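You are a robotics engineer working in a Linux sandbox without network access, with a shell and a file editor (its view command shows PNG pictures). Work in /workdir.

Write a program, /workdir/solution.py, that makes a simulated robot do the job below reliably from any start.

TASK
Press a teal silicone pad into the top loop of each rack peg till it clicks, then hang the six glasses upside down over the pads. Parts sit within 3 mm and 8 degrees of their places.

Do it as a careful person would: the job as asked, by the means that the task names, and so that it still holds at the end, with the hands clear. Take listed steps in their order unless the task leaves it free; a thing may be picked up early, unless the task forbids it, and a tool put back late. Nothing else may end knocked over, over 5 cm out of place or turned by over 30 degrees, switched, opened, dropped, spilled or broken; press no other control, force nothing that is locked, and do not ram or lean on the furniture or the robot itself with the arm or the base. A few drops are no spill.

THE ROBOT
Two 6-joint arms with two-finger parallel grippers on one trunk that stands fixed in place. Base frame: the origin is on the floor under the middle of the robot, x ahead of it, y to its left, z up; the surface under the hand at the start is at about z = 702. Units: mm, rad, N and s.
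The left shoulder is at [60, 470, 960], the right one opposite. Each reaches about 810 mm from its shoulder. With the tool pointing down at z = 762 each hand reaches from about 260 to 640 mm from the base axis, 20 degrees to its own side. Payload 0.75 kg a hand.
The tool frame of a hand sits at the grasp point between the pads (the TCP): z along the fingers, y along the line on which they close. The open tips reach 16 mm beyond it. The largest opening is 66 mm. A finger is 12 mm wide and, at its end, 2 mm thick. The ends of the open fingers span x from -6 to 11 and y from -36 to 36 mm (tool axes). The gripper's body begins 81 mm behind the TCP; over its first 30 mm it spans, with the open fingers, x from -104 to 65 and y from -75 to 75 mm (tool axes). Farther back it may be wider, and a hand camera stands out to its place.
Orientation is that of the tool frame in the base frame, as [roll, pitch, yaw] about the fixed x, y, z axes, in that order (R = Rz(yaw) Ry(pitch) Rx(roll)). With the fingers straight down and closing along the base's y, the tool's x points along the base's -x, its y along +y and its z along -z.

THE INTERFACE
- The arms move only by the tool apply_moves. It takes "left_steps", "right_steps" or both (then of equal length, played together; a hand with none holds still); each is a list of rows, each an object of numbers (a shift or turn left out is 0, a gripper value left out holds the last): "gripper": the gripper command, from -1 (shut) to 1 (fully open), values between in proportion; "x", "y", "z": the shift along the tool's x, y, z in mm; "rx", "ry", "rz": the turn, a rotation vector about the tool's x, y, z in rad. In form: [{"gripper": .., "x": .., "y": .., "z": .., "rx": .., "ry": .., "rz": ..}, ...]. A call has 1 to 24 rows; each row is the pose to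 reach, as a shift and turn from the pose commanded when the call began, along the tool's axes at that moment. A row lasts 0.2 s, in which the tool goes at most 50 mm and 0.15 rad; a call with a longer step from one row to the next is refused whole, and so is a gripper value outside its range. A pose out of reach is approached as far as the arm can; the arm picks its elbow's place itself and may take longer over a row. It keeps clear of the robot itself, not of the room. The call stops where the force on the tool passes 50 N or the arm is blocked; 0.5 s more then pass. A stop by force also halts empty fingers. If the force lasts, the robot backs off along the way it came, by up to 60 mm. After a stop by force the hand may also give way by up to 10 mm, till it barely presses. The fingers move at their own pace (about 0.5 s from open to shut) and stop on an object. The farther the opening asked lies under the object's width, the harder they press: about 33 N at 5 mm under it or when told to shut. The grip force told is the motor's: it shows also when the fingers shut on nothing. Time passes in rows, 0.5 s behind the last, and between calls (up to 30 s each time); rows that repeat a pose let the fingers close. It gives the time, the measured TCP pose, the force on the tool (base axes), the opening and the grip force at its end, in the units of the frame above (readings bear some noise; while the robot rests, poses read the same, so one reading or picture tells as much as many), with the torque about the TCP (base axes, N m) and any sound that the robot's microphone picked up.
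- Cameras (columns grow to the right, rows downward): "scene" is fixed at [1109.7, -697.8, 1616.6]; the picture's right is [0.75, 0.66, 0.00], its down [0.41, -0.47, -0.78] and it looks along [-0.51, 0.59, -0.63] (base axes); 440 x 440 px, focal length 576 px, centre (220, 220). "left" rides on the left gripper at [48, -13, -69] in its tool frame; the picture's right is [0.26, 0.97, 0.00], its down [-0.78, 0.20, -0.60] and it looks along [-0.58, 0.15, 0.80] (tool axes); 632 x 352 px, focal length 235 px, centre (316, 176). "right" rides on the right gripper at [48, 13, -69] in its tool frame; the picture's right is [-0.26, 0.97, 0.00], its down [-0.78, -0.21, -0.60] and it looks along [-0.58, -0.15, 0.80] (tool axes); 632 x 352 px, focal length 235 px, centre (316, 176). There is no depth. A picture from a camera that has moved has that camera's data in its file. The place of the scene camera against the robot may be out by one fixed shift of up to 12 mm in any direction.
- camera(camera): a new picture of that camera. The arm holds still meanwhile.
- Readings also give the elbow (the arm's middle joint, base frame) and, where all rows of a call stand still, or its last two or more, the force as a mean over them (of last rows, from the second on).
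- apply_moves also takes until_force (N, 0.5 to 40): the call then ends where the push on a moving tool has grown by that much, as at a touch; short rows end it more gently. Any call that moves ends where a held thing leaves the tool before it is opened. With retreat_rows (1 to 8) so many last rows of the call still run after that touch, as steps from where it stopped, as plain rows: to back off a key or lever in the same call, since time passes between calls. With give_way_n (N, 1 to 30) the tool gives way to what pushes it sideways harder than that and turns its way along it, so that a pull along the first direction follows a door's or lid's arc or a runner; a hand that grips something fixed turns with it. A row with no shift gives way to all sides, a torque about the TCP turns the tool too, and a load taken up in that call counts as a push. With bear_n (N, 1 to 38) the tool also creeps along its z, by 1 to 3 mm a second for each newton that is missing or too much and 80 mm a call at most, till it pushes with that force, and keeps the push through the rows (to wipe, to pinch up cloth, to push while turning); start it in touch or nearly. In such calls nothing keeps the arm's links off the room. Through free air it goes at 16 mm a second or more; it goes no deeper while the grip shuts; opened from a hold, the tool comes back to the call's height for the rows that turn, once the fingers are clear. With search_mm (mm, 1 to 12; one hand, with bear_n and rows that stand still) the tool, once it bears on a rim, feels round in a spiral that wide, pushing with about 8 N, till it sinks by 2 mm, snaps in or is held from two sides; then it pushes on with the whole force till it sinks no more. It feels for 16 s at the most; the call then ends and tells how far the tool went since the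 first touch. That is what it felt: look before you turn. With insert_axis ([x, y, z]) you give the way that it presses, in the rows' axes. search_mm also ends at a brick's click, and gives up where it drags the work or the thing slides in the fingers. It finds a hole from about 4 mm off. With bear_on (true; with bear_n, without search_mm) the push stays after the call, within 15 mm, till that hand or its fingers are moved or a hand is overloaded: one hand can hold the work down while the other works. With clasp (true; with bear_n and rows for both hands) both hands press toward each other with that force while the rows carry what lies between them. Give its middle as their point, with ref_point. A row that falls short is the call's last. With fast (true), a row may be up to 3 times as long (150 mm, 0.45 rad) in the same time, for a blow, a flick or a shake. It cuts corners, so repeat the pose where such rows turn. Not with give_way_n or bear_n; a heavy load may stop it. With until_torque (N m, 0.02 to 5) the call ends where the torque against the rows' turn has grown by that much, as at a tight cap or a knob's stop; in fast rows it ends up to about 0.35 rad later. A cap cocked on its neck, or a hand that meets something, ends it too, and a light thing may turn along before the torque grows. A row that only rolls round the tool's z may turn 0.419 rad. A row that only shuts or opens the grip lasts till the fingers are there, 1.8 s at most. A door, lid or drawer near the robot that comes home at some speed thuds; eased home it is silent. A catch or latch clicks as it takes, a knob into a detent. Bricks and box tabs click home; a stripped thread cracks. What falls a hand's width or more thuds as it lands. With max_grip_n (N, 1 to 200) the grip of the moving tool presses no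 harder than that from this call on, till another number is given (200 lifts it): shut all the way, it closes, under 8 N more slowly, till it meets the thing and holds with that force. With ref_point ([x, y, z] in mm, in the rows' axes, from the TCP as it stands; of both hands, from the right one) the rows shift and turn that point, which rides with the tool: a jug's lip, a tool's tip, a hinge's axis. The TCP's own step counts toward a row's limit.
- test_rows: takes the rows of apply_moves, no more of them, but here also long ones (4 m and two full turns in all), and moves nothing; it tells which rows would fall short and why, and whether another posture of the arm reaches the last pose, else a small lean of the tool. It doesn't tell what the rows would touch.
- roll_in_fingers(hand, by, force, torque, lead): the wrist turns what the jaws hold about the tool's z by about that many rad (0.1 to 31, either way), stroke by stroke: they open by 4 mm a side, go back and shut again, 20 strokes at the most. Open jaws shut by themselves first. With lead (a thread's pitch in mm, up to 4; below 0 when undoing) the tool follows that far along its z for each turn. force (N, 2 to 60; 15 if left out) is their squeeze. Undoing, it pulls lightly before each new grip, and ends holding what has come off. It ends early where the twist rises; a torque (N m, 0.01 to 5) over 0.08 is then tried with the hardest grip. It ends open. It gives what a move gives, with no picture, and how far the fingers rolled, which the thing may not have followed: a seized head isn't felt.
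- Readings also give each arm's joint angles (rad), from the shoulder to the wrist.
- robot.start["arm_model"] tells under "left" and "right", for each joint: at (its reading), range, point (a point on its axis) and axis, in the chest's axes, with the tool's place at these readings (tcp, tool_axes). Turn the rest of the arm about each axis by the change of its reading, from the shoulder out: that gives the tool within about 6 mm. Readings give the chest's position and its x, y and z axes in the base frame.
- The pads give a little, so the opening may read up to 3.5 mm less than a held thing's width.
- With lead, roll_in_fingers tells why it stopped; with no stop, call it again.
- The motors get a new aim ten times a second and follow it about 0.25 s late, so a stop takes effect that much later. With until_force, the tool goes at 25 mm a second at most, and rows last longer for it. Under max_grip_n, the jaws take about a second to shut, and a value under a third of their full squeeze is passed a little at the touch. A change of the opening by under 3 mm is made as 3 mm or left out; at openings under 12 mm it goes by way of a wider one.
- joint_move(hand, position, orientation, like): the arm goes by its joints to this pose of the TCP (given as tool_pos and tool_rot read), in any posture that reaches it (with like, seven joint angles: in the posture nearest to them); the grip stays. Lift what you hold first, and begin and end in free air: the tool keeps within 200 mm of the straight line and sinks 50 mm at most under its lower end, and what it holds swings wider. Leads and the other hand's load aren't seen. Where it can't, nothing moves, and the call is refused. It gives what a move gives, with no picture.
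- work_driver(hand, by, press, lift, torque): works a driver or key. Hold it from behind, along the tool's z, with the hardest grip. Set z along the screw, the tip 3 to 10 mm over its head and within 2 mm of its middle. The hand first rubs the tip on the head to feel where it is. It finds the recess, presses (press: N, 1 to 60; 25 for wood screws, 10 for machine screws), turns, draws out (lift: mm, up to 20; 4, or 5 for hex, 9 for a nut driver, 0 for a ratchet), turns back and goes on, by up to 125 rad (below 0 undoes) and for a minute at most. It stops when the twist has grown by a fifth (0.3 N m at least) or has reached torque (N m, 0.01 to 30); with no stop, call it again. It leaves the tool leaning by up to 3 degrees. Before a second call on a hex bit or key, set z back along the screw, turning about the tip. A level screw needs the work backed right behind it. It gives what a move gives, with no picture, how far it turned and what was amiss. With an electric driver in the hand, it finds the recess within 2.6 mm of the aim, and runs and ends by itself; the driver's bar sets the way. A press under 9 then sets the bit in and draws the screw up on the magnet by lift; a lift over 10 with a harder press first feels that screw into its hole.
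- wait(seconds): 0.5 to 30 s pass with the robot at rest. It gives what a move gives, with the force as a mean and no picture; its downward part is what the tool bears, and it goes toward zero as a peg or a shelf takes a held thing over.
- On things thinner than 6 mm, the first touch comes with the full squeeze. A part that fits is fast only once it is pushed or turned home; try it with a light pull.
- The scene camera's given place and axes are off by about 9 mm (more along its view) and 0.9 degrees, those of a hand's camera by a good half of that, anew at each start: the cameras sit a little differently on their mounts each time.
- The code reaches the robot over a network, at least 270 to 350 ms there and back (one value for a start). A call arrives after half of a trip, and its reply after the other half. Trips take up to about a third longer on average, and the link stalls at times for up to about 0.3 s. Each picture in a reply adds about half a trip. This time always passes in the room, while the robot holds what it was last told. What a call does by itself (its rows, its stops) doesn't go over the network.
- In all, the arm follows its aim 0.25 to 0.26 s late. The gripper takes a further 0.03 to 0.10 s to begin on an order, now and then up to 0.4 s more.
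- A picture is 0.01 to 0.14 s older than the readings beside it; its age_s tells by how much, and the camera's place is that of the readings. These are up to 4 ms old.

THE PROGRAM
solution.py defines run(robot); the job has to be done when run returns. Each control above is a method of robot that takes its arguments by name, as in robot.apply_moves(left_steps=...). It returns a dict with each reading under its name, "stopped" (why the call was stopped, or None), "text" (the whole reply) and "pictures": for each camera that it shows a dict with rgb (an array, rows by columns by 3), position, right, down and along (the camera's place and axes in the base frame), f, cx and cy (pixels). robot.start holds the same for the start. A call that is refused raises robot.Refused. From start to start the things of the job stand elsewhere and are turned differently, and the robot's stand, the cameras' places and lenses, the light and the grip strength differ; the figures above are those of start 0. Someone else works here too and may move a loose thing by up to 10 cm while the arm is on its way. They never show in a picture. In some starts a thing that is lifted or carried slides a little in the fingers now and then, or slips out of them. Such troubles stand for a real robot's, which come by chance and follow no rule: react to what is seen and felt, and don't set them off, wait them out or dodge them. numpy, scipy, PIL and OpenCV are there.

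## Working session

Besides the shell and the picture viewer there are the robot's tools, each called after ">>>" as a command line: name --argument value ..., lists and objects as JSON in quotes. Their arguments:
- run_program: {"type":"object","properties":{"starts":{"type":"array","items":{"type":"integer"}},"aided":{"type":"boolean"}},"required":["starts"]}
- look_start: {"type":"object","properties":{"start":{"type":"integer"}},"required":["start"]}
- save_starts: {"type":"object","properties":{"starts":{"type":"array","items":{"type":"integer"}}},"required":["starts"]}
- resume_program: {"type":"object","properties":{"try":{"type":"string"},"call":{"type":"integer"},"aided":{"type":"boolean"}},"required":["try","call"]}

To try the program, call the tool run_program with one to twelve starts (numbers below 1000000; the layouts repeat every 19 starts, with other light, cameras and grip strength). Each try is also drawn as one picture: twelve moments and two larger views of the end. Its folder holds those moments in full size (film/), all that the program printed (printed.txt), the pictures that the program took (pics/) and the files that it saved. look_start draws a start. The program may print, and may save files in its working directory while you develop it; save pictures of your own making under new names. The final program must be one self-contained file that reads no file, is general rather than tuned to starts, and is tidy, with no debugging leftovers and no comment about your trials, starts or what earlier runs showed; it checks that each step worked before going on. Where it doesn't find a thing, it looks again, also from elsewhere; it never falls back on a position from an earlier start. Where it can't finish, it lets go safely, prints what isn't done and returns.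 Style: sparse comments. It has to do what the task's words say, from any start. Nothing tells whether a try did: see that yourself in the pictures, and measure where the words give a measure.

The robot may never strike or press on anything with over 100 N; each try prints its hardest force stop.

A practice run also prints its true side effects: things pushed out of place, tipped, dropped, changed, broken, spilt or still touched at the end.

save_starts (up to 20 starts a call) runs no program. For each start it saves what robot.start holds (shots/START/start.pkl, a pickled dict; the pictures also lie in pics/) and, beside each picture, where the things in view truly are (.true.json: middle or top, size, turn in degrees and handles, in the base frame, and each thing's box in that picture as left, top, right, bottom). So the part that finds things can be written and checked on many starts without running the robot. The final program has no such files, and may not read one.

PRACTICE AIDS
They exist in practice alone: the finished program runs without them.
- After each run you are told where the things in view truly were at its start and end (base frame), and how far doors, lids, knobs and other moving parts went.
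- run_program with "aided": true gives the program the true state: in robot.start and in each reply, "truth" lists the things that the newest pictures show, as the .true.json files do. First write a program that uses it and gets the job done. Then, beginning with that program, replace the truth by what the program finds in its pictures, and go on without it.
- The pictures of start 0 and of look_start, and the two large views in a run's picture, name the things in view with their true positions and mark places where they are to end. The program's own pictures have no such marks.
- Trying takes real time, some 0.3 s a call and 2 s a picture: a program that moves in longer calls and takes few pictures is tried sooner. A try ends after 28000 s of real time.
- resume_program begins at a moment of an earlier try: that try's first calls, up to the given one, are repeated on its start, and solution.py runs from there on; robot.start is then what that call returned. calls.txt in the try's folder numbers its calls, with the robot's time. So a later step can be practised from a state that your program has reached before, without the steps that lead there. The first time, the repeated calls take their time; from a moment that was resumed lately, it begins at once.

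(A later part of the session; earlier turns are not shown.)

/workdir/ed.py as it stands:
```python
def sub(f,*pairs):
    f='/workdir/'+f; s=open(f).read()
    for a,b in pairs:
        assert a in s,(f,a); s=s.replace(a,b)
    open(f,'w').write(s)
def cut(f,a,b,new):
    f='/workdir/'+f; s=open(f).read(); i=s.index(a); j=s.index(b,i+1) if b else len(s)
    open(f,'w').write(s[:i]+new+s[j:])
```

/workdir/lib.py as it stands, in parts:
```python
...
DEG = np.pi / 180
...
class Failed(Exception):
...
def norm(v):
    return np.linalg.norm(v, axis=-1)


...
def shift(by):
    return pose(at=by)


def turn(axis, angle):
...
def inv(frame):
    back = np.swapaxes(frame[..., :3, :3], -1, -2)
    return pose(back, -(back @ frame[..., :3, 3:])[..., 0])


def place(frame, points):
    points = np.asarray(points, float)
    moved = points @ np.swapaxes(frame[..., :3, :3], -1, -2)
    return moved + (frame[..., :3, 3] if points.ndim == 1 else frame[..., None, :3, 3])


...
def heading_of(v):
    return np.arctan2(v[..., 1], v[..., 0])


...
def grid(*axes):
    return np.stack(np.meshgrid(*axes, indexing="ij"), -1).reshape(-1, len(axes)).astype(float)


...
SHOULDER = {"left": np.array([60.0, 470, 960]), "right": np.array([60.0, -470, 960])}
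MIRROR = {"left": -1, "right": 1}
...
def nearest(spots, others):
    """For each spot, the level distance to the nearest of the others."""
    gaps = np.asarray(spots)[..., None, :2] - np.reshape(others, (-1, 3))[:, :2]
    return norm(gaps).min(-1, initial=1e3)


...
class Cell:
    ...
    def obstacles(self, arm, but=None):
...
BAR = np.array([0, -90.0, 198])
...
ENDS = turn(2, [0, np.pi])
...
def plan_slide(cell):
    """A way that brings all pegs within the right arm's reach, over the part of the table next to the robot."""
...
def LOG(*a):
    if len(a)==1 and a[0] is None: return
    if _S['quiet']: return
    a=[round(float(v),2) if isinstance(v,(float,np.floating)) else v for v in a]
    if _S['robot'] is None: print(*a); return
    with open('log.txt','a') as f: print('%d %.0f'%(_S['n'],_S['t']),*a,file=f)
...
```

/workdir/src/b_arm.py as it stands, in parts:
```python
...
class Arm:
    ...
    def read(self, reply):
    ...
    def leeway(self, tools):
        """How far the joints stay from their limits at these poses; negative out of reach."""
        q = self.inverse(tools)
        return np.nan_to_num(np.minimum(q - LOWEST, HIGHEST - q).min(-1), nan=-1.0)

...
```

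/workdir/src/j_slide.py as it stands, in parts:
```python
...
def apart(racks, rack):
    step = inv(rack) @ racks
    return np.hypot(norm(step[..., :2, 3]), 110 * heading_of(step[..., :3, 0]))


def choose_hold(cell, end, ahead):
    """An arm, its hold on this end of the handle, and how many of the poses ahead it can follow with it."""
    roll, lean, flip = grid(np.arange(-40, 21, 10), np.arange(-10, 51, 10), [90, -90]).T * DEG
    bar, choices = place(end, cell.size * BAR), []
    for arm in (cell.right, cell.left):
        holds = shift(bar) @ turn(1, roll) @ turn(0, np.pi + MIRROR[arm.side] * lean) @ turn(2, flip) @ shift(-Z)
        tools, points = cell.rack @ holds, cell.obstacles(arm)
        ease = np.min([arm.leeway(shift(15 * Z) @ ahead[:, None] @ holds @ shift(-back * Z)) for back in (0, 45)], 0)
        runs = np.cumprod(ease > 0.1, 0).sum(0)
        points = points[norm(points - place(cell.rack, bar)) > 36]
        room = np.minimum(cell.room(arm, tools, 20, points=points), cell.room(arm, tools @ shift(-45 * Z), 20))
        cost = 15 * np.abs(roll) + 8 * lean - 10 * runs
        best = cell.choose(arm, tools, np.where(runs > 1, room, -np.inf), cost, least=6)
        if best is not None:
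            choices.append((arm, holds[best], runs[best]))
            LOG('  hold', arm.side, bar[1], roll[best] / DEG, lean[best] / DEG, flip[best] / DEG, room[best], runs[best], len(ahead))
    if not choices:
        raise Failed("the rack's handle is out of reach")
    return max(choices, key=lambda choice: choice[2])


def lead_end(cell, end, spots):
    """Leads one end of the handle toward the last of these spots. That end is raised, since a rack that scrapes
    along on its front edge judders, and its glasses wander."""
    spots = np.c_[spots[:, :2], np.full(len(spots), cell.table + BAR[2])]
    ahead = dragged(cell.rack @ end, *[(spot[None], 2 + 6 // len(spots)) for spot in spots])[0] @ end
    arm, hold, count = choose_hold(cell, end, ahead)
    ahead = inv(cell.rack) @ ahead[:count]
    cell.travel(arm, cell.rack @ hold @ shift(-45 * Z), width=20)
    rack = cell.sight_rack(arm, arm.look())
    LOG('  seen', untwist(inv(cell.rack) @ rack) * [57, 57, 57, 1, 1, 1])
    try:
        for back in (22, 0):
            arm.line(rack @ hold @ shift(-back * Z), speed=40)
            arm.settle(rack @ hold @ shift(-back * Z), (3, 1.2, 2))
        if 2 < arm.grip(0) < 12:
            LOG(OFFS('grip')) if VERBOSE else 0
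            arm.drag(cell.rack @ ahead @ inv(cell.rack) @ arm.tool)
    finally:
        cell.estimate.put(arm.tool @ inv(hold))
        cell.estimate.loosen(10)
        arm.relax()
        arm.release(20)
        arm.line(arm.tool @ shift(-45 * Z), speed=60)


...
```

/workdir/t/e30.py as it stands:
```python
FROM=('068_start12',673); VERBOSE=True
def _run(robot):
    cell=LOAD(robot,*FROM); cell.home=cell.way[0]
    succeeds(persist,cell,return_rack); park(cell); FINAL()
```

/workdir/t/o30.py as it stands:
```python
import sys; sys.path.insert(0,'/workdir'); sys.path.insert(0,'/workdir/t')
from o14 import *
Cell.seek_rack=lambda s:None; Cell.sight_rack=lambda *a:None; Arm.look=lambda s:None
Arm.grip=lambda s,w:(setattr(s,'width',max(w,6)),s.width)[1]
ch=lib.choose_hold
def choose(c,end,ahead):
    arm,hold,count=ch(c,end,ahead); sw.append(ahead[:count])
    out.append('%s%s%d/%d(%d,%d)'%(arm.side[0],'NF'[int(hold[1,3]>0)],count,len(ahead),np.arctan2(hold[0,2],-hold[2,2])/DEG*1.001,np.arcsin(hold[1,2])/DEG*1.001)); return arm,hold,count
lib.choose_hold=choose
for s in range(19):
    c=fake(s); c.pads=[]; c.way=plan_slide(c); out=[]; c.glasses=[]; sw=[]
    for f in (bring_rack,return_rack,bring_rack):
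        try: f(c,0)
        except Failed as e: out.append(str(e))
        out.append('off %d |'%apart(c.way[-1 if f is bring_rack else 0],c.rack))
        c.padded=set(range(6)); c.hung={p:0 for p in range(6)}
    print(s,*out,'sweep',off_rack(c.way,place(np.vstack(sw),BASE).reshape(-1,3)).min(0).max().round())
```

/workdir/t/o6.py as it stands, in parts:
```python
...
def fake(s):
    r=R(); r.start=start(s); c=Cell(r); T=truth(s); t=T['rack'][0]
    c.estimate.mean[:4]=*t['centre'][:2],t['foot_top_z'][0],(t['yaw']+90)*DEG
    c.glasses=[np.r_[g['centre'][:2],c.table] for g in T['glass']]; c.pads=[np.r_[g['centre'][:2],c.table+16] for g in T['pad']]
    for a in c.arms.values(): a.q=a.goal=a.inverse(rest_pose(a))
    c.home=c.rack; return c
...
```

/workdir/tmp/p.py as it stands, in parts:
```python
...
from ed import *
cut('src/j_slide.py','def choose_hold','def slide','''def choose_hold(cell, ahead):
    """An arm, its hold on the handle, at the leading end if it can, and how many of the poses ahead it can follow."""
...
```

```bash
cd /workdir && cat src/k_glasses.py && cat src/f_glass.py
```

```text
# ---- Handling glasses. They are wider than the fingertips open, so the left hand takes them by the wall, and the
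# right hand by the foot, slantwise and deep between its fingers, where these stand farther apart.

PEG_ORDER = (1, 4, 0, 2, 3, 5)
PINCH_HEIGHT = 94.0
FOOT_HOLD = shift([-19.4, 0, -32]) @ turn(1, -25 * DEG) @ shift(-11 * Z)


def rim_grips(cell, spot):
    """Tool poses that pinch an upright glass's wall, and how far each of them leans along it, camera up."""
    spin, lean, flip = grid(SPINS[::2], np.array([0, 18, 30, 40, 50, 60]) * DEG, [np.pi / 2, -np.pi / 2]).T
    wall = shift(spot) @ turn(2, spin) @ shift(cell.size * np.array([39.6, 0, PINCH_HEIGHT])) @ turn(1, np.pi + 0.07)
    inset = np.c_[np.full(len(lean), -1.5), 0 * lean, 6 * np.sin(lean) - 4]
    return wall @ turn(2, flip) @ turn(1, lean) @ shift(inset), lean


def find_rim(cell, arm, spot, least):
    """Where a hand's camera sees a glass stand, near a spot, or None."""
    view = arm.look()
    found = spot_glasses([view], spot - 110, spot + 110, cell.table, cell.size, 0.75, 0)
    LOG('  rim', spot, [(f[0] - spot, round(float(f[1]), 2)) for f in found[:2]])
    KEEP('rim', view=view, guess=shift(spot), size=cell.size, table=cell.table)
    return next((other for other, score in found if score > least and nearest(other, cell.glasses) > 50), None)


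def go_over_glass(cell, spot):
    """Brings a hand over a glass. Returns its arm and the tool pose that pinches the glass's wall."""
    tools, lean = rim_grips(cell, spot)
    for arm in (cell.left, cell.right):
        grip = cell.choose_low(arm, tools, 30, 50 * lean)
        if grip is not None:
            LOG('glass', spot, arm.side, 'lean', angle_between(grip[:3, 2], -Z) / DEG)
            cell.travel(arm, shift(60 * Z) @ grip, width=OPEN)
            return arm, grip
    raise Failed("a glass stands where no hand can get at it")


def take_glass(cell, index):
    """Lifts a glass by its wall. Returns the arm that holds it."""
    spot = cell.glasses.pop(index)
    for _ in range(3):
        arm, grip = go_over_glass(cell, spot)
        seen = find_rim(cell, arm, spot, 0.27)
        if seen is None:
            raise Failed("a glass isn't where it was seen")
        moved, spot = seen - spot, seen
        if norm(moved) < 12:
            break
    else:
        raise Failed("a glass isn't made out")
    grip = shift(moved) @ grip
    TRUE('embossed', spot + 52 * Z)
    with arm.dip():
        for height in (32, 1.5):
            arm.line(shift(height * Z) @ grip, speed=50, width=30)
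            seen = find_rim(cell, arm, spot, 0.2)
            if seen is not None and norm(seen - spot) > 8:
                raise Failed("a glass has moved")
        arm.settle(grip, (2.5, 1.2, 2))
        arm.glass = inv(arm.tool) @ shift(spot)
        arm.glass[1, 3] = place(inv(grip), spot)[1]
        arm.grip(0)
    LOG('  pinch', arm.width)
    if arm.width < 1.2:
        raise Failed("a glass wasn't gripped")
    return arm


def plan_handover(cell, held):
    """Where the left hand offers the glass, level under its fingers and low, and how the right hand comes at it."""
    left, right, pinch = cell.left, cell.right, heading_of(inv(held)[:3, 3])
    x, y, heading, dip, spin = grid([280, 320, 370], [0, 60, 120], [70, 90, 110], [-15, 0, 15], SPINS[::3]).T
    for up in (170, 205, 250, 320, 400):
        offers = pose(aim(heading * DEG, dip * DEG, np.pi - pinch), np.c_[x, y, np.full(len(x), cell.table + up)])
        poses = [(right, offers @ turn(2, spin) @ shift(-back * Z) @ inv(FOOT_HOLD)) for back in (0, 50, 100)]
        poses.append((left, offers @ inv(held)))
        ease = np.min([arm.leeway(tools) for arm, tools in poses], 0)
        twisted = np.nan_to_num(np.abs(right.inverse(poses[0][1])[:, [3, 5]]).sum(1))
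        order = np.argsort(0.03 * twisted - np.minimum(ease, 0.45))[:(ease > 0.3).sum()]
        for some in np.array_split(order, 8):
            room = np.min([cell.room(arm, tools[some]) for arm, tools in poses], 0)
            for best in some[room > 35]:
                LOG('handover', x[best], y[best], up, heading[best], dip[best], ease[best], left.inverse(poses[3][1][best]), right.inverse(poses[0][1][best]))
                return offers[best], spin[best]
    raise Failed("there is no room to hand a glass over")


def find_foot(cell, glass):
    """Comes at an offered glass along its axis, looking as it goes. Returns the glass's pose."""
    arm, views = cell.right, []
    for back in (100, 70, 35):
        arm.line(glass @ shift(-back * Z) @ inv(FOOT_HOLD), speed=60)
        views.append(arm.look())
        KEEP('offer', view=views[-1], guess=glass, size=cell.size)
        for share in (back / 90, 0.35):
            spread = share * np.array([0.06, 0.06, 0.001, 3, 3, 3])
            glass, quality = fit_glass(views, glass, spread, cell.size, pivot=PINCH_HEIGHT)
        LOG('  foot', back, untwist(inv(arm.tool @ FOOT_HOLD @ shift(back * Z)) @ glass) * [57, 57, 57, 1, 1, 1], quality)
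        if quality < 0.36:
            raise Failed("an offered glass isn't made out")
    return glass


def grip_foot(cell, glass):
    arm = cell.right
    for back in (16, 0):
        tool = glass @ shift(-back * Z) @ inv(FOOT_HOLD)
        arm.line(tool, speed=30)
        arm.settle(tool, (1.6, 1, 1.6 + back / 8), FOOT_HOLD)
    LOG('  at', untwist(inv(arm.tool @ FOOT_HOLD) @ glass) * [57, 57, 57, 1, 1, 1])
    if not 55 < arm.grip(0) < OPEN - 0.8:
        LOG('  width', arm.width)
        arm.release(OPEN)
        raise Failed("the right hand doesn't get hold of a glass")
    arm.glass = FOOT_HOLD


def hand_over(cell):
    left, right = cell.left, cell.right
    offer, spin = plan_handover(cell, left.glass)
    cell.travel(left, offer @ inv(left.glass))
    LOG('  offered', left.width)
    glass, cell.at_work = left.tool @ left.glass @ turn(2, spin), None
    cell.travel(right, glass @ shift(-100 * Z) @ inv(FOOT_HOLD), width=OPEN)
    with right.dip(-glass[:3, 2]):
        grip_foot(cell, find_foot(cell, glass))
        left.release(24)
    cell.at_work = left.side


def check_glass(cell, view):
    arm = cell.right
    seen, quality = fit_glass([view], arm.tool @ arm.glass, (0.015, 0.04, 0.001, 2, 0.3, 1), cell.size)
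    LOG('  held', untwist(inv(arm.tool @ FOOT_HOLD) @ seen) * [57, 57, 57, 1, 1, 1], quality, arm.width)
    KEEP('ingrip', view=view, guess=arm.tool @ arm.glass, size=cell.size, spread=(0.015, 0.04, 0.001, 2, 0.3, 1))
    if arm.width < 50:
        raise Failed("a glass has left the right hand")
    arm.glass = inv(arm.tool) @ seen
    return seen


def go_over_peg(cell, peg, hold, height):
    """Brings the right hand over a peg, a little outward, where the fingertips can pass the rack's handle.
    Returns how the glass will hang, in the rack's frame."""
    arm, (x, y, _) = cell.right, LOOPS[peg]
    places = cell.hanging(peg) @ turn(2, np.pi * (x > 0) + SPINS / 4)
    tools = cell.rack @ places @ inv(hold)
    room = cell.room(arm, tools, points=cell.obstacles(arm, but=peg))
    best = cell.choose(arm, tools, room, 8 * np.abs(SPINS / 4) - 5 * np.clip(room, -3, 12), least=-3)
    if best is None:
        raise Failed("a peg is out of reach")
    LOG('hang', peg, SPINS[best] / 4 / DEG, room[best], arm.leeway(tools[best]))
    cell.travel(arm, cell.rack @ shift([7 * np.sign(x), 0.035 * y, height]) @ places[best] @ inv(hold), OPEN)
    return places[best]


def let_go_at(cell, peg, glass):
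    arm = cell.right
    arm.rise(3, speed=20)
    arm.settle(shift(1.8 * Z) @ glass @ shift(cell.drift) @ inv(arm.glass), (0.6, 0.6, 1), arm.glass)
    LOG('  drop', (inv(glass) @ arm.tool @ arm.glass)[:3, 3], cell.drift[:2])
    cell.hung[peg] = np.inf
    arm.release(OPEN)
    arm.rise(35, speed=40)


def centre_glass(cell, peg, glass, limits):
    """From just above a peg, takes its glass up again and again till it is no farther off its pad than the limit.
    Returns the pose that it should have."""
    arm = cell.right
    for limit in limits + (np.inf,):
        view = arm.look()
        KEEP('hung', view=view, guess=glass, size=cell.size, spread=(0.02, 0.02, 0.001, 2, 2, 2))
        seen, _ = fit_glass([view], glass, (0.005, 0.005, 0.001, 9, 9, 1), cell.size)
        seen, quality = fit_glass([view], seen, (0.02, 0.02, 0.001, 2, 2, 2), cell.size)
        off = pad_under(view, seen, cell.size) if quality > 0.35 else None
        LOG('  hung', seen[:3, 3] - glass[:3, 3], seen[:2, 2] / DEG, quality, 'off', None if off is None else off @ seen[:3, :2])
        CHECK(peg, seen, off)
        if off is None and peg in cell.hung:
            raise Failed("a hung glass isn't made out")
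        if off is None:
            break
        if cell.hung.get(peg) == np.inf:
            cell.drift = np.clip(cell.drift + 0.5 * np.clip(off @ seen[:3, :3], -3, 3), -3, 3)
        cell.hung[peg], glass = norm(off), pose(glass, seen[:3, 3] + off)
        if norm(off) < limit:
            break
        grip_foot(cell, seen)
        del cell.hung[peg]
        check_glass(cell, arm.look())
        let_go_at(cell, peg, glass)
    return glass


def hang_glass(cell, peg):
    """Hangs the glass in the right hand over a pad."""
    arm = cell.right
    for _ in range(3):
        held, hanging = arm.glass, go_over_peg(cell, peg, arm.glass, 120)
        view = arm.look()
        check_glass(cell, view)
        if norm((arm.glass - held)[:3, 3]) < 2.5:
            break
    goal = cell.sight_rack(arm, view) @ hanging
    with arm.dip():
        entered, past_handle = shift(np.outer([-40, -78], Z)) @ arm.tool
        arm.line(entered, speed=50)
        if arm.tool[2, 3] > entered[2, 3] + 8:
            raise Failed("a glass catches on the way to its pad")
        arm.line(past_handle, shift(12 * Z) @ goal @ inv(arm.glass), speed=70)
        arm.lower(goal @ inv(arm.glass))
        LOG('  down', (arm.tool @ arm.glass)[:3, 3] - goal[:3, 3], (arm.forward(arm.goal) @ arm.glass)[2, 3] - goal[2, 3], arm.force)
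        view = arm.look()
        glass = check_glass(cell, view)
        off = pad_under(view, glass, cell.size)
        LOG('  off', off)
        arm.relax()
        if norm((glass - goal)[:3, 3]) > 10:
            raise Failed("a glass doesn't come to rest on its pad")
        goal = goal if off is None else pose(goal, glass[:3, 3] + off)
        let_go_at(cell, peg, goal)
        goal = centre_glass(cell, peg, goal, (1.5, 1.5, 1.7, 1.9, 2.1))
    LOG('  nudged', (goal - cell.rack @ hanging)[:2, 3])
    if norm((goal - cell.rack @ hanging)[:2, 3]) > 4:
        cell.seek_rack()


def inspect_peg(cell, peg):
    """Centres the glass on a peg if need be. Tells whether there is one."""
    hanging = go_over_peg(cell, peg, FOOT_HOLD, 120)
    with cell.right.dip():
        cell.right.rise(-82)
        centre_glass(cell, peg, cell.rack @ hanging, (2.1, 2.0, 2.2, 2.5))
    return peg in cell.hung
# ---- Glasses: the origin is the middle of the foot, z points to the mouth

GLASS_HEIGHT, GLASS_RIM, GLASS_BASE = 104.0, 40.3, 11.0
LYING = 86.5 * DEG


def wall_radius(height):
    return 34.2 + 0.067 * height


def line_field(image, sigma):
    """Rows that give, times (1, cos 2a, sin 2a), how clearly a dark line with its normal at angle a passes a pixel."""
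    soft = blur(np.log(image + 12), sigma)
    xx, xy, yy = (cv2.Sobel(soft, cv2.CV_32F, i, 2 - i) * sigma ** 2 / 4 for i in (2, 1, 0))
    return np.dstack([xx + yy, xx - yy, 2 * xy]) / (2 * np.sqrt(xx ** 2 + 2 * xy ** 2 + yy ** 2) + 0.03)[..., None]


def rim_votes(view, corner, shape, step, radius):
    """For a level grid of places: how well a rim there shows in this view, and how much of it isn't hidden."""
    local = inv(view.camera) @ np.c_[[0, step, 0, 0], [step, 0, 0, 0], np.r_[corner, 1]]
    warp = np.c_[FOCAL * np.eye(3)[:, :2], np.r_[CENTRE, 1]] @ local[:3]
    flat, shown = (cv2.warpPerspective(image, warp, shape[::-1], flags=cv2.INTER_LINEAR | cv2.WARP_INVERSE_MAP)
                   for image in (grey(view.rgb), np.float32(~view.hidden)))
    rows, columns = np.ogrid[:shape[0], :shape[1]]
    x, y, height = (view.camera[:3, 3] - corner) / step
    shown *= (np.hypot(rows - x, columns - y) < 1.6 * height) & (warp[2, 0] * columns + warp[2, 1] * rows > -warp[2, 2])
    shown = cv2.erode(shown, np.ones((5, 5)))
    field = line_field(flat, 1.5 / step) * shown[..., None]
    rows, columns = np.mgrid[-1:1:(2 * int(radius / step) + 5) * 1j, -1:1:(2 * int(radius / step) + 5) * 1j]
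    band = np.maximum(1 - np.abs(np.hypot(rows, columns) * (len(rows) // 2) - radius / step), 0)
    band, angle = band / band.sum(), 2 * np.arctan2(rows, columns)
    votes = sum(cv2.filter2D(field[..., i], -1, band * wave) for i, wave in enumerate((1, np.cos(angle), np.sin(angle))))
    return votes, cv2.filter2D(shown, -1, band)


def spot_glasses(views, low, high, table, size, step=1.5, slack=3.0):
    """Feet of upright glasses between two corners on the table, with their scores, the clearest first."""
    corner, shape = np.r_[low[:2], table + size * (GLASS_HEIGHT - 1)], tuple(np.int32(np.subtract(high, low)[:2] / step))
    votes, shown = 0, 0.3
    for view in views:
        more, seen = rim_votes(view, corner, shape, step, size * GLASS_RIM)
        votes = votes + seen * cv2.dilate(more, np.ones((2 * int(slack / step) + 1,) * 2))
        shown = shown + seen ** 2
    score = blur(votes / shown, 0.5 + slack / step / 2)
    peaks = np.argwhere((score == ndimage.maximum_filter(score, int(100 / step))) & (score > 0.15))
    found = [(np.r_[corner[:2] + step * peak, table], score[tuple(peak)]) for peak in peaks]
    return sorted(found, key=lambda f: -f[1])


def edge_field(rgb):
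    """Rows that give, times (cos 2a, sin 2a), how clearly an edge with its normal at angle a passes a pixel."""
    soft = blur(np.log(grey(rgb) + 12), 0.7)
    x, y = (cv2.Scharr(soft, cv2.CV_32F, i, 1 - i) / 32 for i in (1, 0))
    return np.dstack([x * x - y * y, 2 * x * y]) / (blur(x * x + y * y, 1.2) + 0.02 ** 2)[..., None]


def glass_lines(eye):
    """Rows of point, tangent and weight: the star under the foot, the foot's edge and the outline as seen from eye."""
    def wall(angles, heights):
        return np.c_[np.cos(angles) * wall_radius(heights), np.sin(angles) * wall_radius(heights), heights]

    rows = [np.c_[ring(r, 3.5, 2 * r), ring(1, 0, 2 * r), [0.5] * (2 * r)] for r in (5, 8, 11, 14, 18)]
    rows.append(np.c_[ring(34.75, 5.25, 120), np.cross(Z, ring(1, 0, 120)), np.ones(120)])
    half = np.arccos(np.clip(wall_radius(eye[2]) / norm(eye[:2]), -1, 1))
    if half > 0.4:
        angles = heading_of(eye) + np.linspace(-half, half, 30)
        rim = wall(angles, np.full(30, GLASS_HEIGHT))
        rows.append(np.c_[rim, unit(np.cross(Z, rim)), np.ones(30)])
        for side in (wall(angle, np.linspace(12, 100, 20)) for angle in angles[[0, -1]]):
            rows.append(np.c_[side, unit(np.gradient(side, axis=0)), np.full(20, 0.7)])
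    return np.vstack(rows)


def fit_glass(views, guess, spread, size, pivot=0.0):
    """Fits a glass that is seen from its foot's side, and may have tilted about a point so far up its axis.
    Returns its pose and how well its lines show."""
    def posed(steps):
        return guess @ shift(pivot * Z) @ twist(steps) @ shift(-pivot * Z)

    def score(steps, sigma):
        total, shown = -0.5 * norm(steps / spread) ** 2, 20
        for camera, edges, lines in seen:
            pixels, normals = across(inv(posed(steps)) @ camera, size * lines[:, :3], lines[:, 3:6])
            field, (x, y) = sample(blur(edges, sigma), pixels), np.moveaxis(normals, -1, 0)
            weights = in_view(pixels) * lines[:, 6]
            total = total + ((field[..., 0] * (x * x - y * y) + field[..., 1] * 2 * x * y) * weights).sum(1)
            shown = shown + weights.sum(1)
        return total, shown

    seen = [(v.camera, edge_field(v.rgb), glass_lines(place(inv(guess), v.camera[:3, 3]) / size)) for v in views]
    step = search([lambda d, s=s: score(d, s)[0] for s in (3, 2.5, 2, 1.5, 1.2, 1, 1, 1)], spread, 400)
    return posed(step), np.divide(*score(step[None], 1))[0]


def pad_under(view, glass, size):
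    """The way from a glass's axis to the pad that shows through its foot, or None."""
    camera, colour = inv(glass) @ view.camera, teal(view.rgb)
    foot = project(camera, np.vstack([ring(r, 10.2, 3 * r) for r in range(2, 29, 2)]))
    low, high = np.percentile(sample(colour, foot[None]), (20, 88))
    colour = blur(np.float32(np.clip(4 * (colour - low) / max(high - low, 0.12) - 2, -1, 1)), 1)
    offsets = grid(np.arange(-14, 14, 0.35), np.arange(-14, 14, 0.35), [0])
    rings = size * np.vstack([ring(r, 10.2, 40) for r in range(14, 20)])
    inner, outer = np.split(project(camera, offsets[:, None] + rings), 2, 1)
    shown = in_view(inner) & in_view(outer)
    score = ((sample(colour, inner) - sample(colour, outer)) * shown).sum(1) / (2 * shown.sum(1) + 10)
    LOG('   under', score.max()) if score.max() < 0.5 else 0
    return glass[:3, :3] @ offsets[score > 0.95 * score.max()].mean(0) if score.max() > 0.3 else None


def grain(view):
    """Near 1 where the picture shows a fine colourless pattern such as a glass's, near -1 elsewhere."""
    corners = cv2.cornerMinEigenVal(blur(np.log(grey(view.rgb) + 25), 0.7), 3)
    rough, colour = blur(np.sqrt(np.maximum(corners, 1e-9)), 1), blur(balanced(view.rgb), 2)
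    level = np.log2(rough / np.percentile(rough[~view.hidden], 40)) - 1.8
    return np.float32(np.clip(np.minimum(level, 3 - 20 * np.ptp(colour, 2) / (colour.max(2) + 20)), -1, 1) * ~view.hidden)


def tipped_glass(spot, heading, tilt, size):
    """A glass that touches the table, with its middle over a spot."""
    half = size * GLASS_HEIGHT / 2
    middle = spot + np.multiply.outer(half * np.abs(np.cos(tilt)) + size * wall_radius(0) * np.sin(tilt), Z)
    return shift(middle) @ turn(2, heading) @ turn(1, tilt) @ shift(-half * Z)


def spot_grainy(views, table):
    """Spots on the table over which all views show a fine pattern, the clearest first."""
    spots, total, shown = grid(np.arange(190, 830, 10), np.arange(-500, 750, 10), [table]), 0, 10
    for view in views:
        pixels = project(view.camera, spots[:, None] + np.vstack([ring(15, 60, 4), ring(30, 38, 12)]))
        near = norm((spots - view.camera[:3, 3])[:, None, :2]) < 330
        weights = in_view(pixels) * near * sample(np.float32(~view.hidden), pixels)
        total, shown = total + (sample(grain(view), pixels) * weights).sum(1), shown + weights.sum(1)
    score = (total / shown).reshape(64, -1)
    score = np.where(score == ndimage.maximum_filter(score, 11), score, 0).ravel()
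    LOG('  grainy', np.c_[spots[:, :2], score][np.argsort(-score)[:(score > 0.1).sum()]].round(2).tolist())
    return spots[np.argsort(-score)[:(score > 0.15).sum()]]


def fit_fallen_glass(view, spot, size):
    """Fits a glass on its side or upside down. Returns its spot, its pose and how well its outline holds the grain."""
    image, outline = grain(view), size * np.vstack([ring(wall_radius(h) + 2, h, 24) for h in (-1, GLASS_HEIGHT + 1)])

    def contrast(glass):
        hull = cv2.convexHull(np.int32(project(inv(glass) @ view.camera, outline)))
        inside = cv2.fillConvexPoly(np.zeros(image.shape, np.uint8), hull, 1)
        return cv2.mean(image, inside)[0] - cv2.mean(image, cv2.dilate(inside, np.ones((15, 15))) - inside)[0] / 3

    def fit(heading, tilt):
        def posed(steps):
            return tipped_glass(spot + steps * [1, 1, 0], heading + steps[..., 2], tilt, size)

        step = search([lambda steps: np.array([contrast(glass) for glass in posed(steps)])] * 7, (14, 14, 0.5), 200)
        return spot + step * [1, 1, 0], posed(step), contrast(posed(step))

    fits = [fit(heading, LYING) for heading in SPINS[::18]] + [fit(0, np.pi)]
    LOG('  lying', *[np.r_[f[0][:2], heading_of(f[1][:3, 2]) / DEG, f[2]] for f in fits])
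    return max(fits, key=lambda f: f[2])
```

```bash
cd /workdir && python build.py && timeout 550 python t/o30.py; ls runs | tail -30; for s in 12 15 16 18 20 21 25 32; do echo $s $(grep -a "SAVED" runs/068_start$s/log.txt | grep return_rack | head -1); done
```

```text
065_start5
066_start5
067_start0
067_start10
067_start11
067_start5
067_start7
067_start8
068_start12
068_start15
068_start16
068_start18
068_start20
068_start21
068_start25
068_start32
069_start12
070_start12
071_start12
072_start12
073_start12
074_start16
075_start12
076_start12
077_start12
078_start12
079_start12
080_start12
081_start12
082_start12
12 673 1511 SAVED 673 return_rack
15 741 1646 SAVED 741 return_rack
16 712 1538 SAVED 712 return_rack
18 982 2166 SAVED 982 return_rack
20 735 1641 SAVED 735 return_rack
21 757 1683 SAVED 757 return_rack
25 725 1553 SAVED 725 return_rack
32 694 1520 SAVED 694 return_rackTraceback (most recent call last):
  File "/workdir/t/o30.py", line 13, in <module>
    try: f(c,0)
         ~^^^^^
  File "/workdir/lib.py", line 1508, in bring_rack
    return slide(cell, cell.way, ENDS, 15 + 8 * failures)
  File "/workdir/lib.py", line 1503, in slide
    lead_end(cell, ends[1 - first], spots[onward:, 1 - first])
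    ~~~~~~~~^^^^^^^^^^^^^^^^^^^^^^^^^^^^^^^^^^^^^^^^^^^^^^^^^^
  File "/workdir/lib.py", line 1475, in lead_end
    LOG('  seen', untwist(inv(cell.rack) @ rack) * [57, 57, 57, 1, 1, 1])
                          ~~~~~~~~~~~~~~~^~~~~~
ValueError: matmul: Input operand 1 does not have enough dimensions (has 0, gufunc core with signature (n?,k),(k,m?)->(n?,m?) requires 1)
```

```bash
cd /workdir && sed -i 's/Cell.sight_rack=lambda \*a:None/Cell.sight_rack=lambda s,*a:s.rack/' t/o30.py && timeout 550 python t/o30.py; cat > t/o31.py <<'E'
import sys; sys.path.insert(0,'/workdir'); sys.path.insert(0,'/workdir/t')
from o14 import *
for s in range(19):
    c=fake(s); c.pads=[]; w=plan_slide(c); o=[]
    for r in (w[0],w[-1]):
        b=place(r@ENDS,BAR)
        o.append('c(%d,%d) h%d'%(*r[:2,3],heading_of(r[:3,1])/DEG))
        for k in (0,1): o.append('NF'[k]+'(%d,%d) R%d L%d'%(*b[k,:2],norm((b[k]-SHOULDER['right'])[:2]),norm((b[k]-SHOULDER['left'])[:2])))
        o.append('|')
    print(s,*o,'trip %d'%norm(w[0,:2,3]-w[-1,:2,3]))
E
python t/o31.py; ./L 079_start12 | cut -c1-200 | tail -60
```

```text
0 rN15/15(30,0) off 0 | lF15/15(40,-20) rN8/8(20,10) off 16 | rN15/15(20,20) off 4 | sweep 27.0
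1 rN15/15(0,10) off 0 | lF15/15(30,-10) rN8/8(10,0) off 20 | rN15/15(10,0) off 10 | sweep 32.0
2 rN15/15(40,10) off 0 | lF15/15(30,-30) rN8/8(30,30) off 16 | rN15/15(40,20) off 2 | sweep 27.0
3 rN15/15(10,0) off 0 | rF15/15(40,30) rN8/8(0,10) off 29 | rN15/15(0,10) rF8/8(0,0) off 2 | sweep 39.0
4 rN15/15(30,0) off 0 | lF15/15(40,0) rN8/8(30,0) off 29 | rN15/15(30,10) off 11 | sweep 40.0
5 rN15/15(40,0) off 0 | lF15/15(40,-20) rN8/8(30,10) off 20 | rN15/15(30,20) off 5 | sweep 32.0
6 rN15/15(40,20) off 0 | lF15/15(40,-20) rN8/8(40,20) off 18 | rN15/15(40,20) off 3 | sweep 30.0
7 rN15/15(20,0) off 0 | lF15/15(40,0) rN8/8(10,10) off 26 | rN15/15(10,10) off 11 | sweep 37.0
8 rN15/15(0,0) off 0 | lF15/15(40,0) rN8/8(0,0) off 26 | rN15/15(0,0) off 14 | sweep 37.0
9 rN15/15(0,0) off 0 | rF15/15(10,20) rN8/8(0,0) off 21 | rN15/15(0,0) off 10 | sweep 34.0
10 rN15/15(40,0) off 0 | lF15/15(30,-30) rN8/8(20,20) off 16 | rN15/15(30,20) off 3 | sweep 28.0
11 rN15/15(10,10) off 0 | lF15/15(40,-20) rN8/8(10,10) off 17 | rN15/15(10,10) off 5 | sweep 29.0
12 rN15/15(40,0) off 0 | lF15/15(40,-30) rN8/8(20,20) off 20 | rN15/15(30,20) off 5 | sweep 32.0
13 rN15/15(40,10) off 0 | lF15/15(30,-30) rN8/8(20,30) off 14 | rN15/15(30,20) off 2 | sweep 25.0
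14 rN15/15(40,0) off 0 | lF15/15(40,-20) rN8/8(10,30) off 17 | rN15/15(20,20) off 4 | sweep 28.0
15 rN15/15(40,0) off 0 | rF10/15(0,30) lF9/9(30,-10) rN8/8(30,0) off 21 | rN15/15(30,10) off 6 | sweep 33.0
16 rN15/15(30,0) off 0 | lF15/15(30,-20) rN8/8(10,20) off 20 | rN15/15(20,10) off 6 | sweep 32.0
17 rN15/15(30,0) off 0 | lF15/15(40,-20) rN8/8(20,10) off 19 | rN15/15(20,20) off 5 | sweep 31.0
18 rN15/15(20,0) off 0 | lF15/15(40,-20) rN8/8(20,-10) off 17 | rN15/15(10,10) off 5 | sweep 28.0
0 c(574,17) h95 N(581,-72) R655 L752 F(566,106) R767 L623 | c(386,-229) h60 N(341,-307) R325 L826 F(431,-151) R489 L724 | trip 309
1 c(546,-64) h89 N(544,-154) R577 L790 F(547,24) R694 L660 | c(391,-159) h47 N(331,-225) R365 L746 F(452,-92) R544 L685 | trip 180
2 c(521,138) h108 N(548,52) R715 L642 F(493,223) R817 L498 | c(369,-221) h72 N(341,-307) R325 L826 F(396,-136) R474 L693 | trip 390
3 c(560,-97) h98 N(572,-186) R585 L832 F(547,-7) R671 L682 | c(397,-164) h42 N(331,-225) R364 L746 F(463,-103) R544 L701 | trip 176
4 c(594,-22) h106 N(618,-108) R665 L804 F(569,64) R738 L650 | c(395,-162) h44 N(331,-225) R365 L746 F(459,-99) R544 L695 | trip 243
5 c(573,38) h106 N(597,-48) R683 L747 F(548,124) R769 L598 | c(385,-229) h60 N(341,-307) R325 L826 F(429,-150) R488 L722 | trip 326
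6 c(609,81) h99 N(624,-7) R729 L739 F(593,169) R832 L612 | c(387,-230) h59 N(341,-307) R325 L826 F(434,-153) R490 L726 | trip 381
7 c(578,-60) h97 N(588,-149) R618 L814 F(567,29) R711 L671 | c(397,-164) h42 N(331,-225) R365 L746 F(463,-104) R544 L701 | trip 208
8 c(551,-114) h91 N(552,-204) R559 L835 F(549,-25) R661 L696 | c(399,-167) h40 N(331,-225) R365 L746 F(468,-109) R544 L708 | trip 160
9 c(560,-154) h83 N(549,-243) R539 L864 F(570,-64) R652 L739 | c(392,-222) h39 N(322,-278) R325 L793 F(462,-165) R504 L752 | trip 180
10 c(561,56) h99 N(576,-32) R676 L720 F(545,144) R783 L584 | c(381,-226) h63 N(341,-307) R325 L826 F(420,-145) R484 L713 | trip 335
11 c(557,-36) h96 N(566,-125) R612 L781 F(547,53) R715 L641 | c(388,-230) h58 N(341,-307) R325 L826 F(435,-153) R490 L728 | trip 257
12 c(593,10) h102 N(611,-77) R677 L776 F(574,99) R767 L634 | c(391,-232) h56 N(341,-307) R325 L826 F(441,-157) R492 L734 | trip 316
13 c(536,110) h101 N(553,21) R696 L666 F(518,198) R810 L533 | c(372,-223) h69 N(341,-307) R325 L826 F(403,-138) R477 L698 | trip 370
14 c(579,20) h96 N(588,-69) R663 L755 F(569,109) R771 L624 | c(387,-229) h59 N(341,-307) R325 L826 F(432,-152) R489 L725 | trip 315
15 c(599,-12) h101 N(616,-100) R667 L796 F(581,76) R755 L653 | c(394,-234) h53 N(341,-307) R325 L826 F(447,-161) R494 L741 | trip 302
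16 c(564,1) h99 N(579,-87) R645 L762 F(548,89) R742 L619 | c(388,-191) h56 N(339,-267) R345 L788 F(437,-116) R517 L697 | trip 260
17 c(554,19) h105 N(577,-66) R655 L745 F(530,106) R744 L594 | c(383,-227) h62 N(341,-307) R325 L826 F(424,-148) R486 L717 | trip 300
18 c(558,-44) h94 N(564,-134) R605 L787 F(551,44) R711 L650 | c(389,-231) h57 N(341,-307) R325 L826 F(437,-155) R491 L730 | trip 251
/workdir/runs/079_start12
677 1518 by pads [0. 0. 0.56 -1.52 1.88 0. ] [0.79]
677 1518 true glass rack [384.0, -227.0, 811.0] est-true [1.33 1.98 -4.49] tilt 0 yaw -120.0
683 1530 OFFS grip [384.0, -227.0, 811.0] -120.0 0 mean [-0.73 -0.29] [[-1, -1], [0, -1], [0, -1], [-2, 1], [-2, 0], [0, 0]] 180
686 1541 lag [-0.31 2.45 0.9 ] 6.2 read [-10. -11.7 -11.8] F [-0.59 -0.17 15. ]
687 1541 OFFS [429.0, -176.0, 813.0] -122.0 1 mean [-0.6 -1.22] [[0, -1], [0, -1], [0, -2], [-1, -1], [-2, 0], [0, -2]] 179
689 1550 lag [-0.61 0.82 -1.71] 6.7 read [-14. -17.6 -14.3] F [-0.46 -0.32 15. ]
690 1550 OFFS [470.0, -120.0, 811.0] -118.0 0 mean [-1.33 -1.27] [[0, -1], [-1, -1], [-2, -3], [-2, 0], [-2, -1], [-1, -1]] 180
692 1558 lag [2.37 1.53 -0.94] 6.8 read [-20.2 -23.1 -15.8] F [-3.28 -3.06 15. ]
693 1558 OFFS [508.0, -65.0, 812.0] -113.0 0 mean [-1.05 -0.84] [[-1, 0], [0, 0], [-2, -3], [-2, 0], [-1, -1], [0, -1]] 180
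698 1570 OFFS out [508.0, -64.0, 811.0] -112.0 0 mean [-1.46 -0.96] [[0, -1], [-1, -1], [-3, -4], [-2, 0], [-1, 0], [-1, -1]] 180
```

```bash
cd /workdir && python - <<'E'
from ed import *
cut('src/j_slide.py','def choose_hold','def lead_end','''def choose_hold(cell, end, ahead):
    """An arm, its hold on this end of the handle, and how many of the poses ahead it can follow with it."""
    roll, lean, flip = grid(np.arange(-40, 21, 10), np.arange(-10, 51, 10), [90, -90]).T * DEG
    bar = place(end, cell.size * BAR)
    for arm in (cell.right, cell.left):
        holds = shift(bar) @ turn(1, roll) @ turn(0, np.pi + MIRROR[arm.side] * lean) @ turn(2, flip) @ shift(-Z)
        tools, points = cell.rack @ holds, cell.obstacles(arm)
        ease = np.min([arm.leeway(shift(15 * Z) @ ahead[:, None] @ holds @ shift(-back * Z)) for back in (0, 45)], 0)
        stretch = nearest(place(ahead, bar), SHOULDER[arm.side])[:, None]
        runs = np.cumprod((ease > 0.1) & (stretch < max(stretch[0] + 5, 690)), 0).sum(0)
        points = points[norm(points - place(cell.rack, bar)) > 36]
        room = np.minimum(cell.room(arm, tools, 20, points=points), cell.room(arm, tools @ shift(-45 * Z), 20))
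        cost = 15 * np.abs(roll) + 8 * lean - 10 * runs
        best = cell.choose(arm, tools, np.where(runs > 3, room, -np.inf), cost, least=6)
        if best is not None:
            LOG('  hold', arm.side, bar[1], roll[best] / DEG, lean[best] / DEG, flip[best] / DEG, room[best], runs[best], len(ahead), stretch[[0, runs[best] - 1], 0])
            return arm, holds[best], runs[best]
    raise Failed("the rack's handle is out of reach")


''')
E
python - <<'E'
import re
s=open('/workdir/t/o30.py').read()
s=s.replace("out.append('%s%s%d/%d(%d,%d)'%(","out.append('[%d,%d]'%(norm((inv(c.way[0])@c.rack)[:2,3]),heading_of((inv(c.way[0])@c.rack)[:3,0])/DEG)) if c.hung else 0; out.append('%s%s%d/%d(%d,%d)'%(")
open('/workdir/t/o30.py','w').write(s)
E
python build.py && timeout 550 python t/o30.py
```

```text
0 rN15/15(30,0) off 0 | [309,-34] rF10/15(0,30) [113,-33] lF9/9(20,-10) [50,-32] rN8/8(20,10) off 16 | [10,-6] rN15/15(20,20) off 4 | sweep 27.0
1 rN15/15(0,10) off 0 | [180,-41] rF12/15(0,20) [87,-40] lF9/9(30,0) [60,-39] rN8/8(10,0) off 20 | [12,-8] rN15/15(10,0) off 10 | sweep 32.0
2 rN15/15(40,10) off 0 | [390,-35] rF8/15(30,20) [175,-34] lF13/13(0,0) [50,-32] rN5/8(20,30) [16,-17] lN8/8(20,-10) off 16 | [10,-6] rN15/15(40,20) off 2 | sweep 27.0
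3 rN15/15(10,0) off 0 | [176,-55] rF15/15(40,30) [78,-51] rN8/8(0,10) off 29 | [18,-11] rN15/15(0,10) [173,-61] rF8/8(0,0) off 2 | sweep 39.0
4 rN15/15(30,0) off 0 | [243,-61] rF5/15(0,20) [141,-60] lF10/10(40,10) [79,-52] rN8/8(30,0) off 29 | [18,-12] rN15/15(30,10) off 11 | sweep 40.0
5 rN15/15(40,0) off 0 | [326,-45] rF9/15(30,20) [138,-43] lF11/11(20,-10) [60,-39] rN8/8(30,10) off 20 | [13,-8] rN15/15(30,20) off 5 | sweep 32.0
6 rN15/15(40,20) off 0 | [381,-40] rF7/15(20,20) [199,-39] lF8/8(30,0) [55,-35] rN4/8(0,40) the rack's handle is out of reach off 53 | [26,-23] rN13/13(0,50) off 2 | sweep 30.0
7 rN15/15(20,0) off 0 | [208,-54] rF7/15(0,20) [108,-53] lF8/8(40,10) [72,-47] rN8/8(10,10) off 26 | [16,-10] rN15/15(10,10) off 11 | sweep 37.0
8 rN15/15(0,0) off 0 | [160,-50] rF13/15(0,20) [71,-50] rN8/8(0,0) [21,-13] rF8/8(30,20) off 6 | [4,-2] rN15/15(0,0) off 0 | sweep 39.0
9 rN15/15(0,0) off 0 | [180,-43] rF15/15(10,20) [63,-41] rN8/8(0,0) off 21 | [13,-8] rN15/15(0,0) off 10 | sweep 34.0
10 rN15/15(40,0) off 0 | [335,-36] rF9/15(30,20) [137,-34] lF11/11(20,0) [51,-33] rN8/8(20,20) off 16 | [10,-6] rN15/15(30,20) off 3 | sweep 28.0
11 rN15/15(10,10) off 0 | [257,-37] rF13/15(10,30) [68,-35] lF8/8(20,-10) [54,-35] rN8/8(10,10) off 17 | [11,-7] rN15/15(10,10) off 5 | sweep 29.0
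12 rN15/15(40,0) off 0 | [316,-45] rF9/15(20,20) [136,-43] lF11/11(30,-10) [61,-39] rN8/8(20,20) off 20 | [13,-8] rN15/15(30,20) off 5 | sweep 32.0
13 rN15/15(40,10) off 0 | [370,-31] rF8/15(20,20) [168,-30] lF13/13(0,-10) [46,-30] rN7/8(20,30) off 18 | [2,-9] rN15/15(20,30) off 2 | sweep 25.0
14 rN15/15(40,0) off 0 | [315,-36] rF9/15(20,20) [133,-35] lF11/11(20,-10) [52,-33] rN8/8(10,30) off 17 | [10,-6] rN15/15(20,20) off 4 | sweep 28.0
15 rN15/15(40,0) off 0 | [302,-47] rF10/15(0,30) [117,-44] lF9/9(30,-10) [63,-40] rN8/8(30,0) off 21 | [13,-8] rN15/15(30,10) off 6 | sweep 33.0
16 rN15/15(30,0) off 0 | [260,-43] rF11/15(0,30) [98,-41] lF10/10(20,0) [60,-39] rN8/8(10,20) off 20 | [12,-8] rN15/15(20,10) off 6 | sweep 32.0
17 rN15/15(30,0) off 0 | [300,-42] rF10/15(20,20) [115,-40] lF9/9(20,0) [58,-38] rN8/8(20,10) off 19 | [12,-7] rN15/15(20,20) off 5 | sweep 31.0
18 rN15/15(20,0) off 0 | [251,-36] rF13/15(0,30) [67,-34] lF8/8(30,0) [53,-34] rN8/8(20,-10) off 17 | [10,-6] rN15/15(10,10) off 5 | sweep 28.0
```

```bash
cd /workdir && python - <<'E'
from ed import *
sub('src/j_slide.py',("np.hypot(norm(step[..., :2, 3]), 110 * heading_of(step[..., :3, 0]))","np.maximum(norm(step[..., :2, 3]), 95 * np.abs(heading_of(step[..., :3, 0])))"),("2 + 6 // len(spots)","2 + 14 // len(spots)"))
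E
python build.py && timeout 550 python t/o30.py | cut -d'|' -f2,3 && python build.py t/e30.py
```

```text
 [309,-34] rF19/29(0,30) [113,-33] lF17/17(20,-10) [50,-32] rN16/16(20,10) off 10 | [10,-6] rN29/29(20,20) off 2 
 [180,-41] rF25/29(-20,30) [73,-40] lF16/16(30,0) [60,-39] rN16/16(10,0) off 13 | [12,-8] rN29/29(10,0) off 6 
 [390,-35] rF16/29(40,20) [162,-34] lF19/19(0,0) [50,-32] rN10/16(20,30) off 28 | [14,-17] rN27/27(20,30) off 1 
 [176,-55] rF29/29(40,30) [78,-51] rN16/16(0,10) off 19 | [18,-11] rN29/29(0,10) off 10 
 [243,-61] rF12/29(40,30) [119,-59] lF17/17(30,0) [79,-52] rN16/16(30,0) off 19 | [18,-12] rN29/29(30,10) off 7 
 [326,-45] rF19/29(10,30) [119,-42] lF17/17(20,0) [60,-39] rN16/16(30,10) off 13 | [13,-8] rN29/29(30,20) off 3 
 [381,-40] rF14/29(0,30) [186,-39] lF22/22(20,-10) [55,-35] rN7/16(10,30) the rack's handle is out of reach off 40 | [28,-24] rN25/25(10,40) off 1 
 [208,-54] rF18/29(40,30) [87,-52] lF16/16(40,10) [72,-47] rN16/16(10,10) off 17 | [16,-10] rN29/29(10,10) off 7 
 [160,-50] rF29/29(30,30) [72,-47] rN16/16(0,0) off 17 | [16,-10] rN29/29(0,0) off 9 
 [180,-43] rF29/29(10,20) [63,-41] rN16/16(0,0) off 14 | [13,-8] rN29/29(0,0) off 7 
 [335,-36] rF18/29(0,30) [127,-34] lF17/17(10,-10) [51,-33] rN16/16(20,20) off 11 | [10,-6] rN29/29(30,20) off 2 
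 [257,-37] rF25/29(10,30) [68,-35] lF16/16(20,-10) [54,-35] rN16/16(10,10) off 11 | [11,-7] rN29/29(10,10) off 3 
 [316,-45] rF19/29(10,30) [118,-42] lF17/17(30,0) [61,-39] rN16/16(20,20) off 13 | [13,-8] rN29/29(30,20) off 3 
 [370,-31] rF16/29(30,20) [156,-30] lF16/16(0,-10) [46,-30] rN14/16(20,30) off 15 | [3,-9] rN29/29(30,20) off 1 
 [315,-36] rF18/29(30,20) [123,-35] lF17/17(20,-10) [52,-33] rN16/16(10,30) off 11 | [10,-6] rN29/29(20,20) off 2 
 [302,-47] rF20/29(0,30) [110,-43] lF17/17(30,-10) [63,-40] rN16/16(30,0) off 14 | [13,-8] rN29/29(30,10) off 4 
 [260,-43] rF21/29(0,30) [98,-41] lF16/16(20,0) [60,-39] rN16/16(10,20) off 13 | [12,-8] rN29/29(20,10) off 4 
 [300,-42] rF21/29(40,20) [100,-39] lF16/16(20,0) [58,-37] rN16/16(20,10) off 13 | [12,-7] rN29/29(20,20) off 3 
 [251,-36] rF25/29(0,30) [67,-34] rF4/16(10,30) [63,-34] rN16/16(0,20) off 9 | [9,-5] rN29/29(0,20) off 3 
```

>>> resume_program --try "068_start12" --call 673 --aided true

```text
start 12: the program ran to its end; ended at 1958 s after 229 calls; force stops 1, the hardest at 50 N; side effects: drip tray was pushed out of place; picture: runs/083_start12/film.png
truly, at the start (base frame, mm): embossed glass middle [375.0, 415.0, 748.0], turned -102.0 degrees; embossed glass middle [510.0, 428.0, 748.0], turned -69.0 degrees; embossed glass middle [401.0, 299.0, 748.0], turned 99.0 degrees; embossed glass middle [557.0, 191.0, 748.0], turned 30.0 degrees; embossed glass middle [520.0, 316.0, 748.0], turned -84.0 degrees; embossed glass middle [758.0, 328.0, 748.0], turned -66.0 degrees; silicone pad middle [624.0, -192.0, 704.0], turned -137.0 degrees; silicone pad middle [509.0, -183.0, 704.0], turned 108.0 degrees; silicone pad middle [404.0, -7.0, 704.0], turned 83.0 degrees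; silicone pad middle [584.0, -353.0, 704.0], turned 80.0 degrees; silicone pad middle [450.0, -90.0, 704.0], turned -59.0 degrees; silicone pad middle [476.0, -311.0, 704.0], turned -98.0 degrees; glass rack middle [593.0, 11.0, 811.0], turned -78.0 degrees; drip tray middle [593.0, 11.0, 704.0], turned -78.0 degrees
truly, at the end (base frame, mm): embossed glass middle [548.0, -96.0, 831.0], turned -167.0 degrees; embossed glass middle [598.0, -11.0, 831.0], turned -171.0 degrees; embossed glass middle [440.0, -27.0, 831.0], turned -170.0 degrees; embossed glass middle [488.0, 55.0, 831.0], turned 17.0 degrees; embossed glass middle [498.0, -180.0, 831.0], turned -129.0 degrees; embossed glass middle [390.0, -115.0, 831.0], turned 80.0 degrees
truly, parts that move: tea box flap turns from 0 (shut) to 160 (open) degrees: 134.4 at the start, 134.4 to 134.4 on the way, 134.4 at the end
Broke off a step: the left arm was stopped in row 4 (left hand): the force on the tool passed its limit at 50 N (the readings are from after the stop); the commanded pose is now the measured one
```

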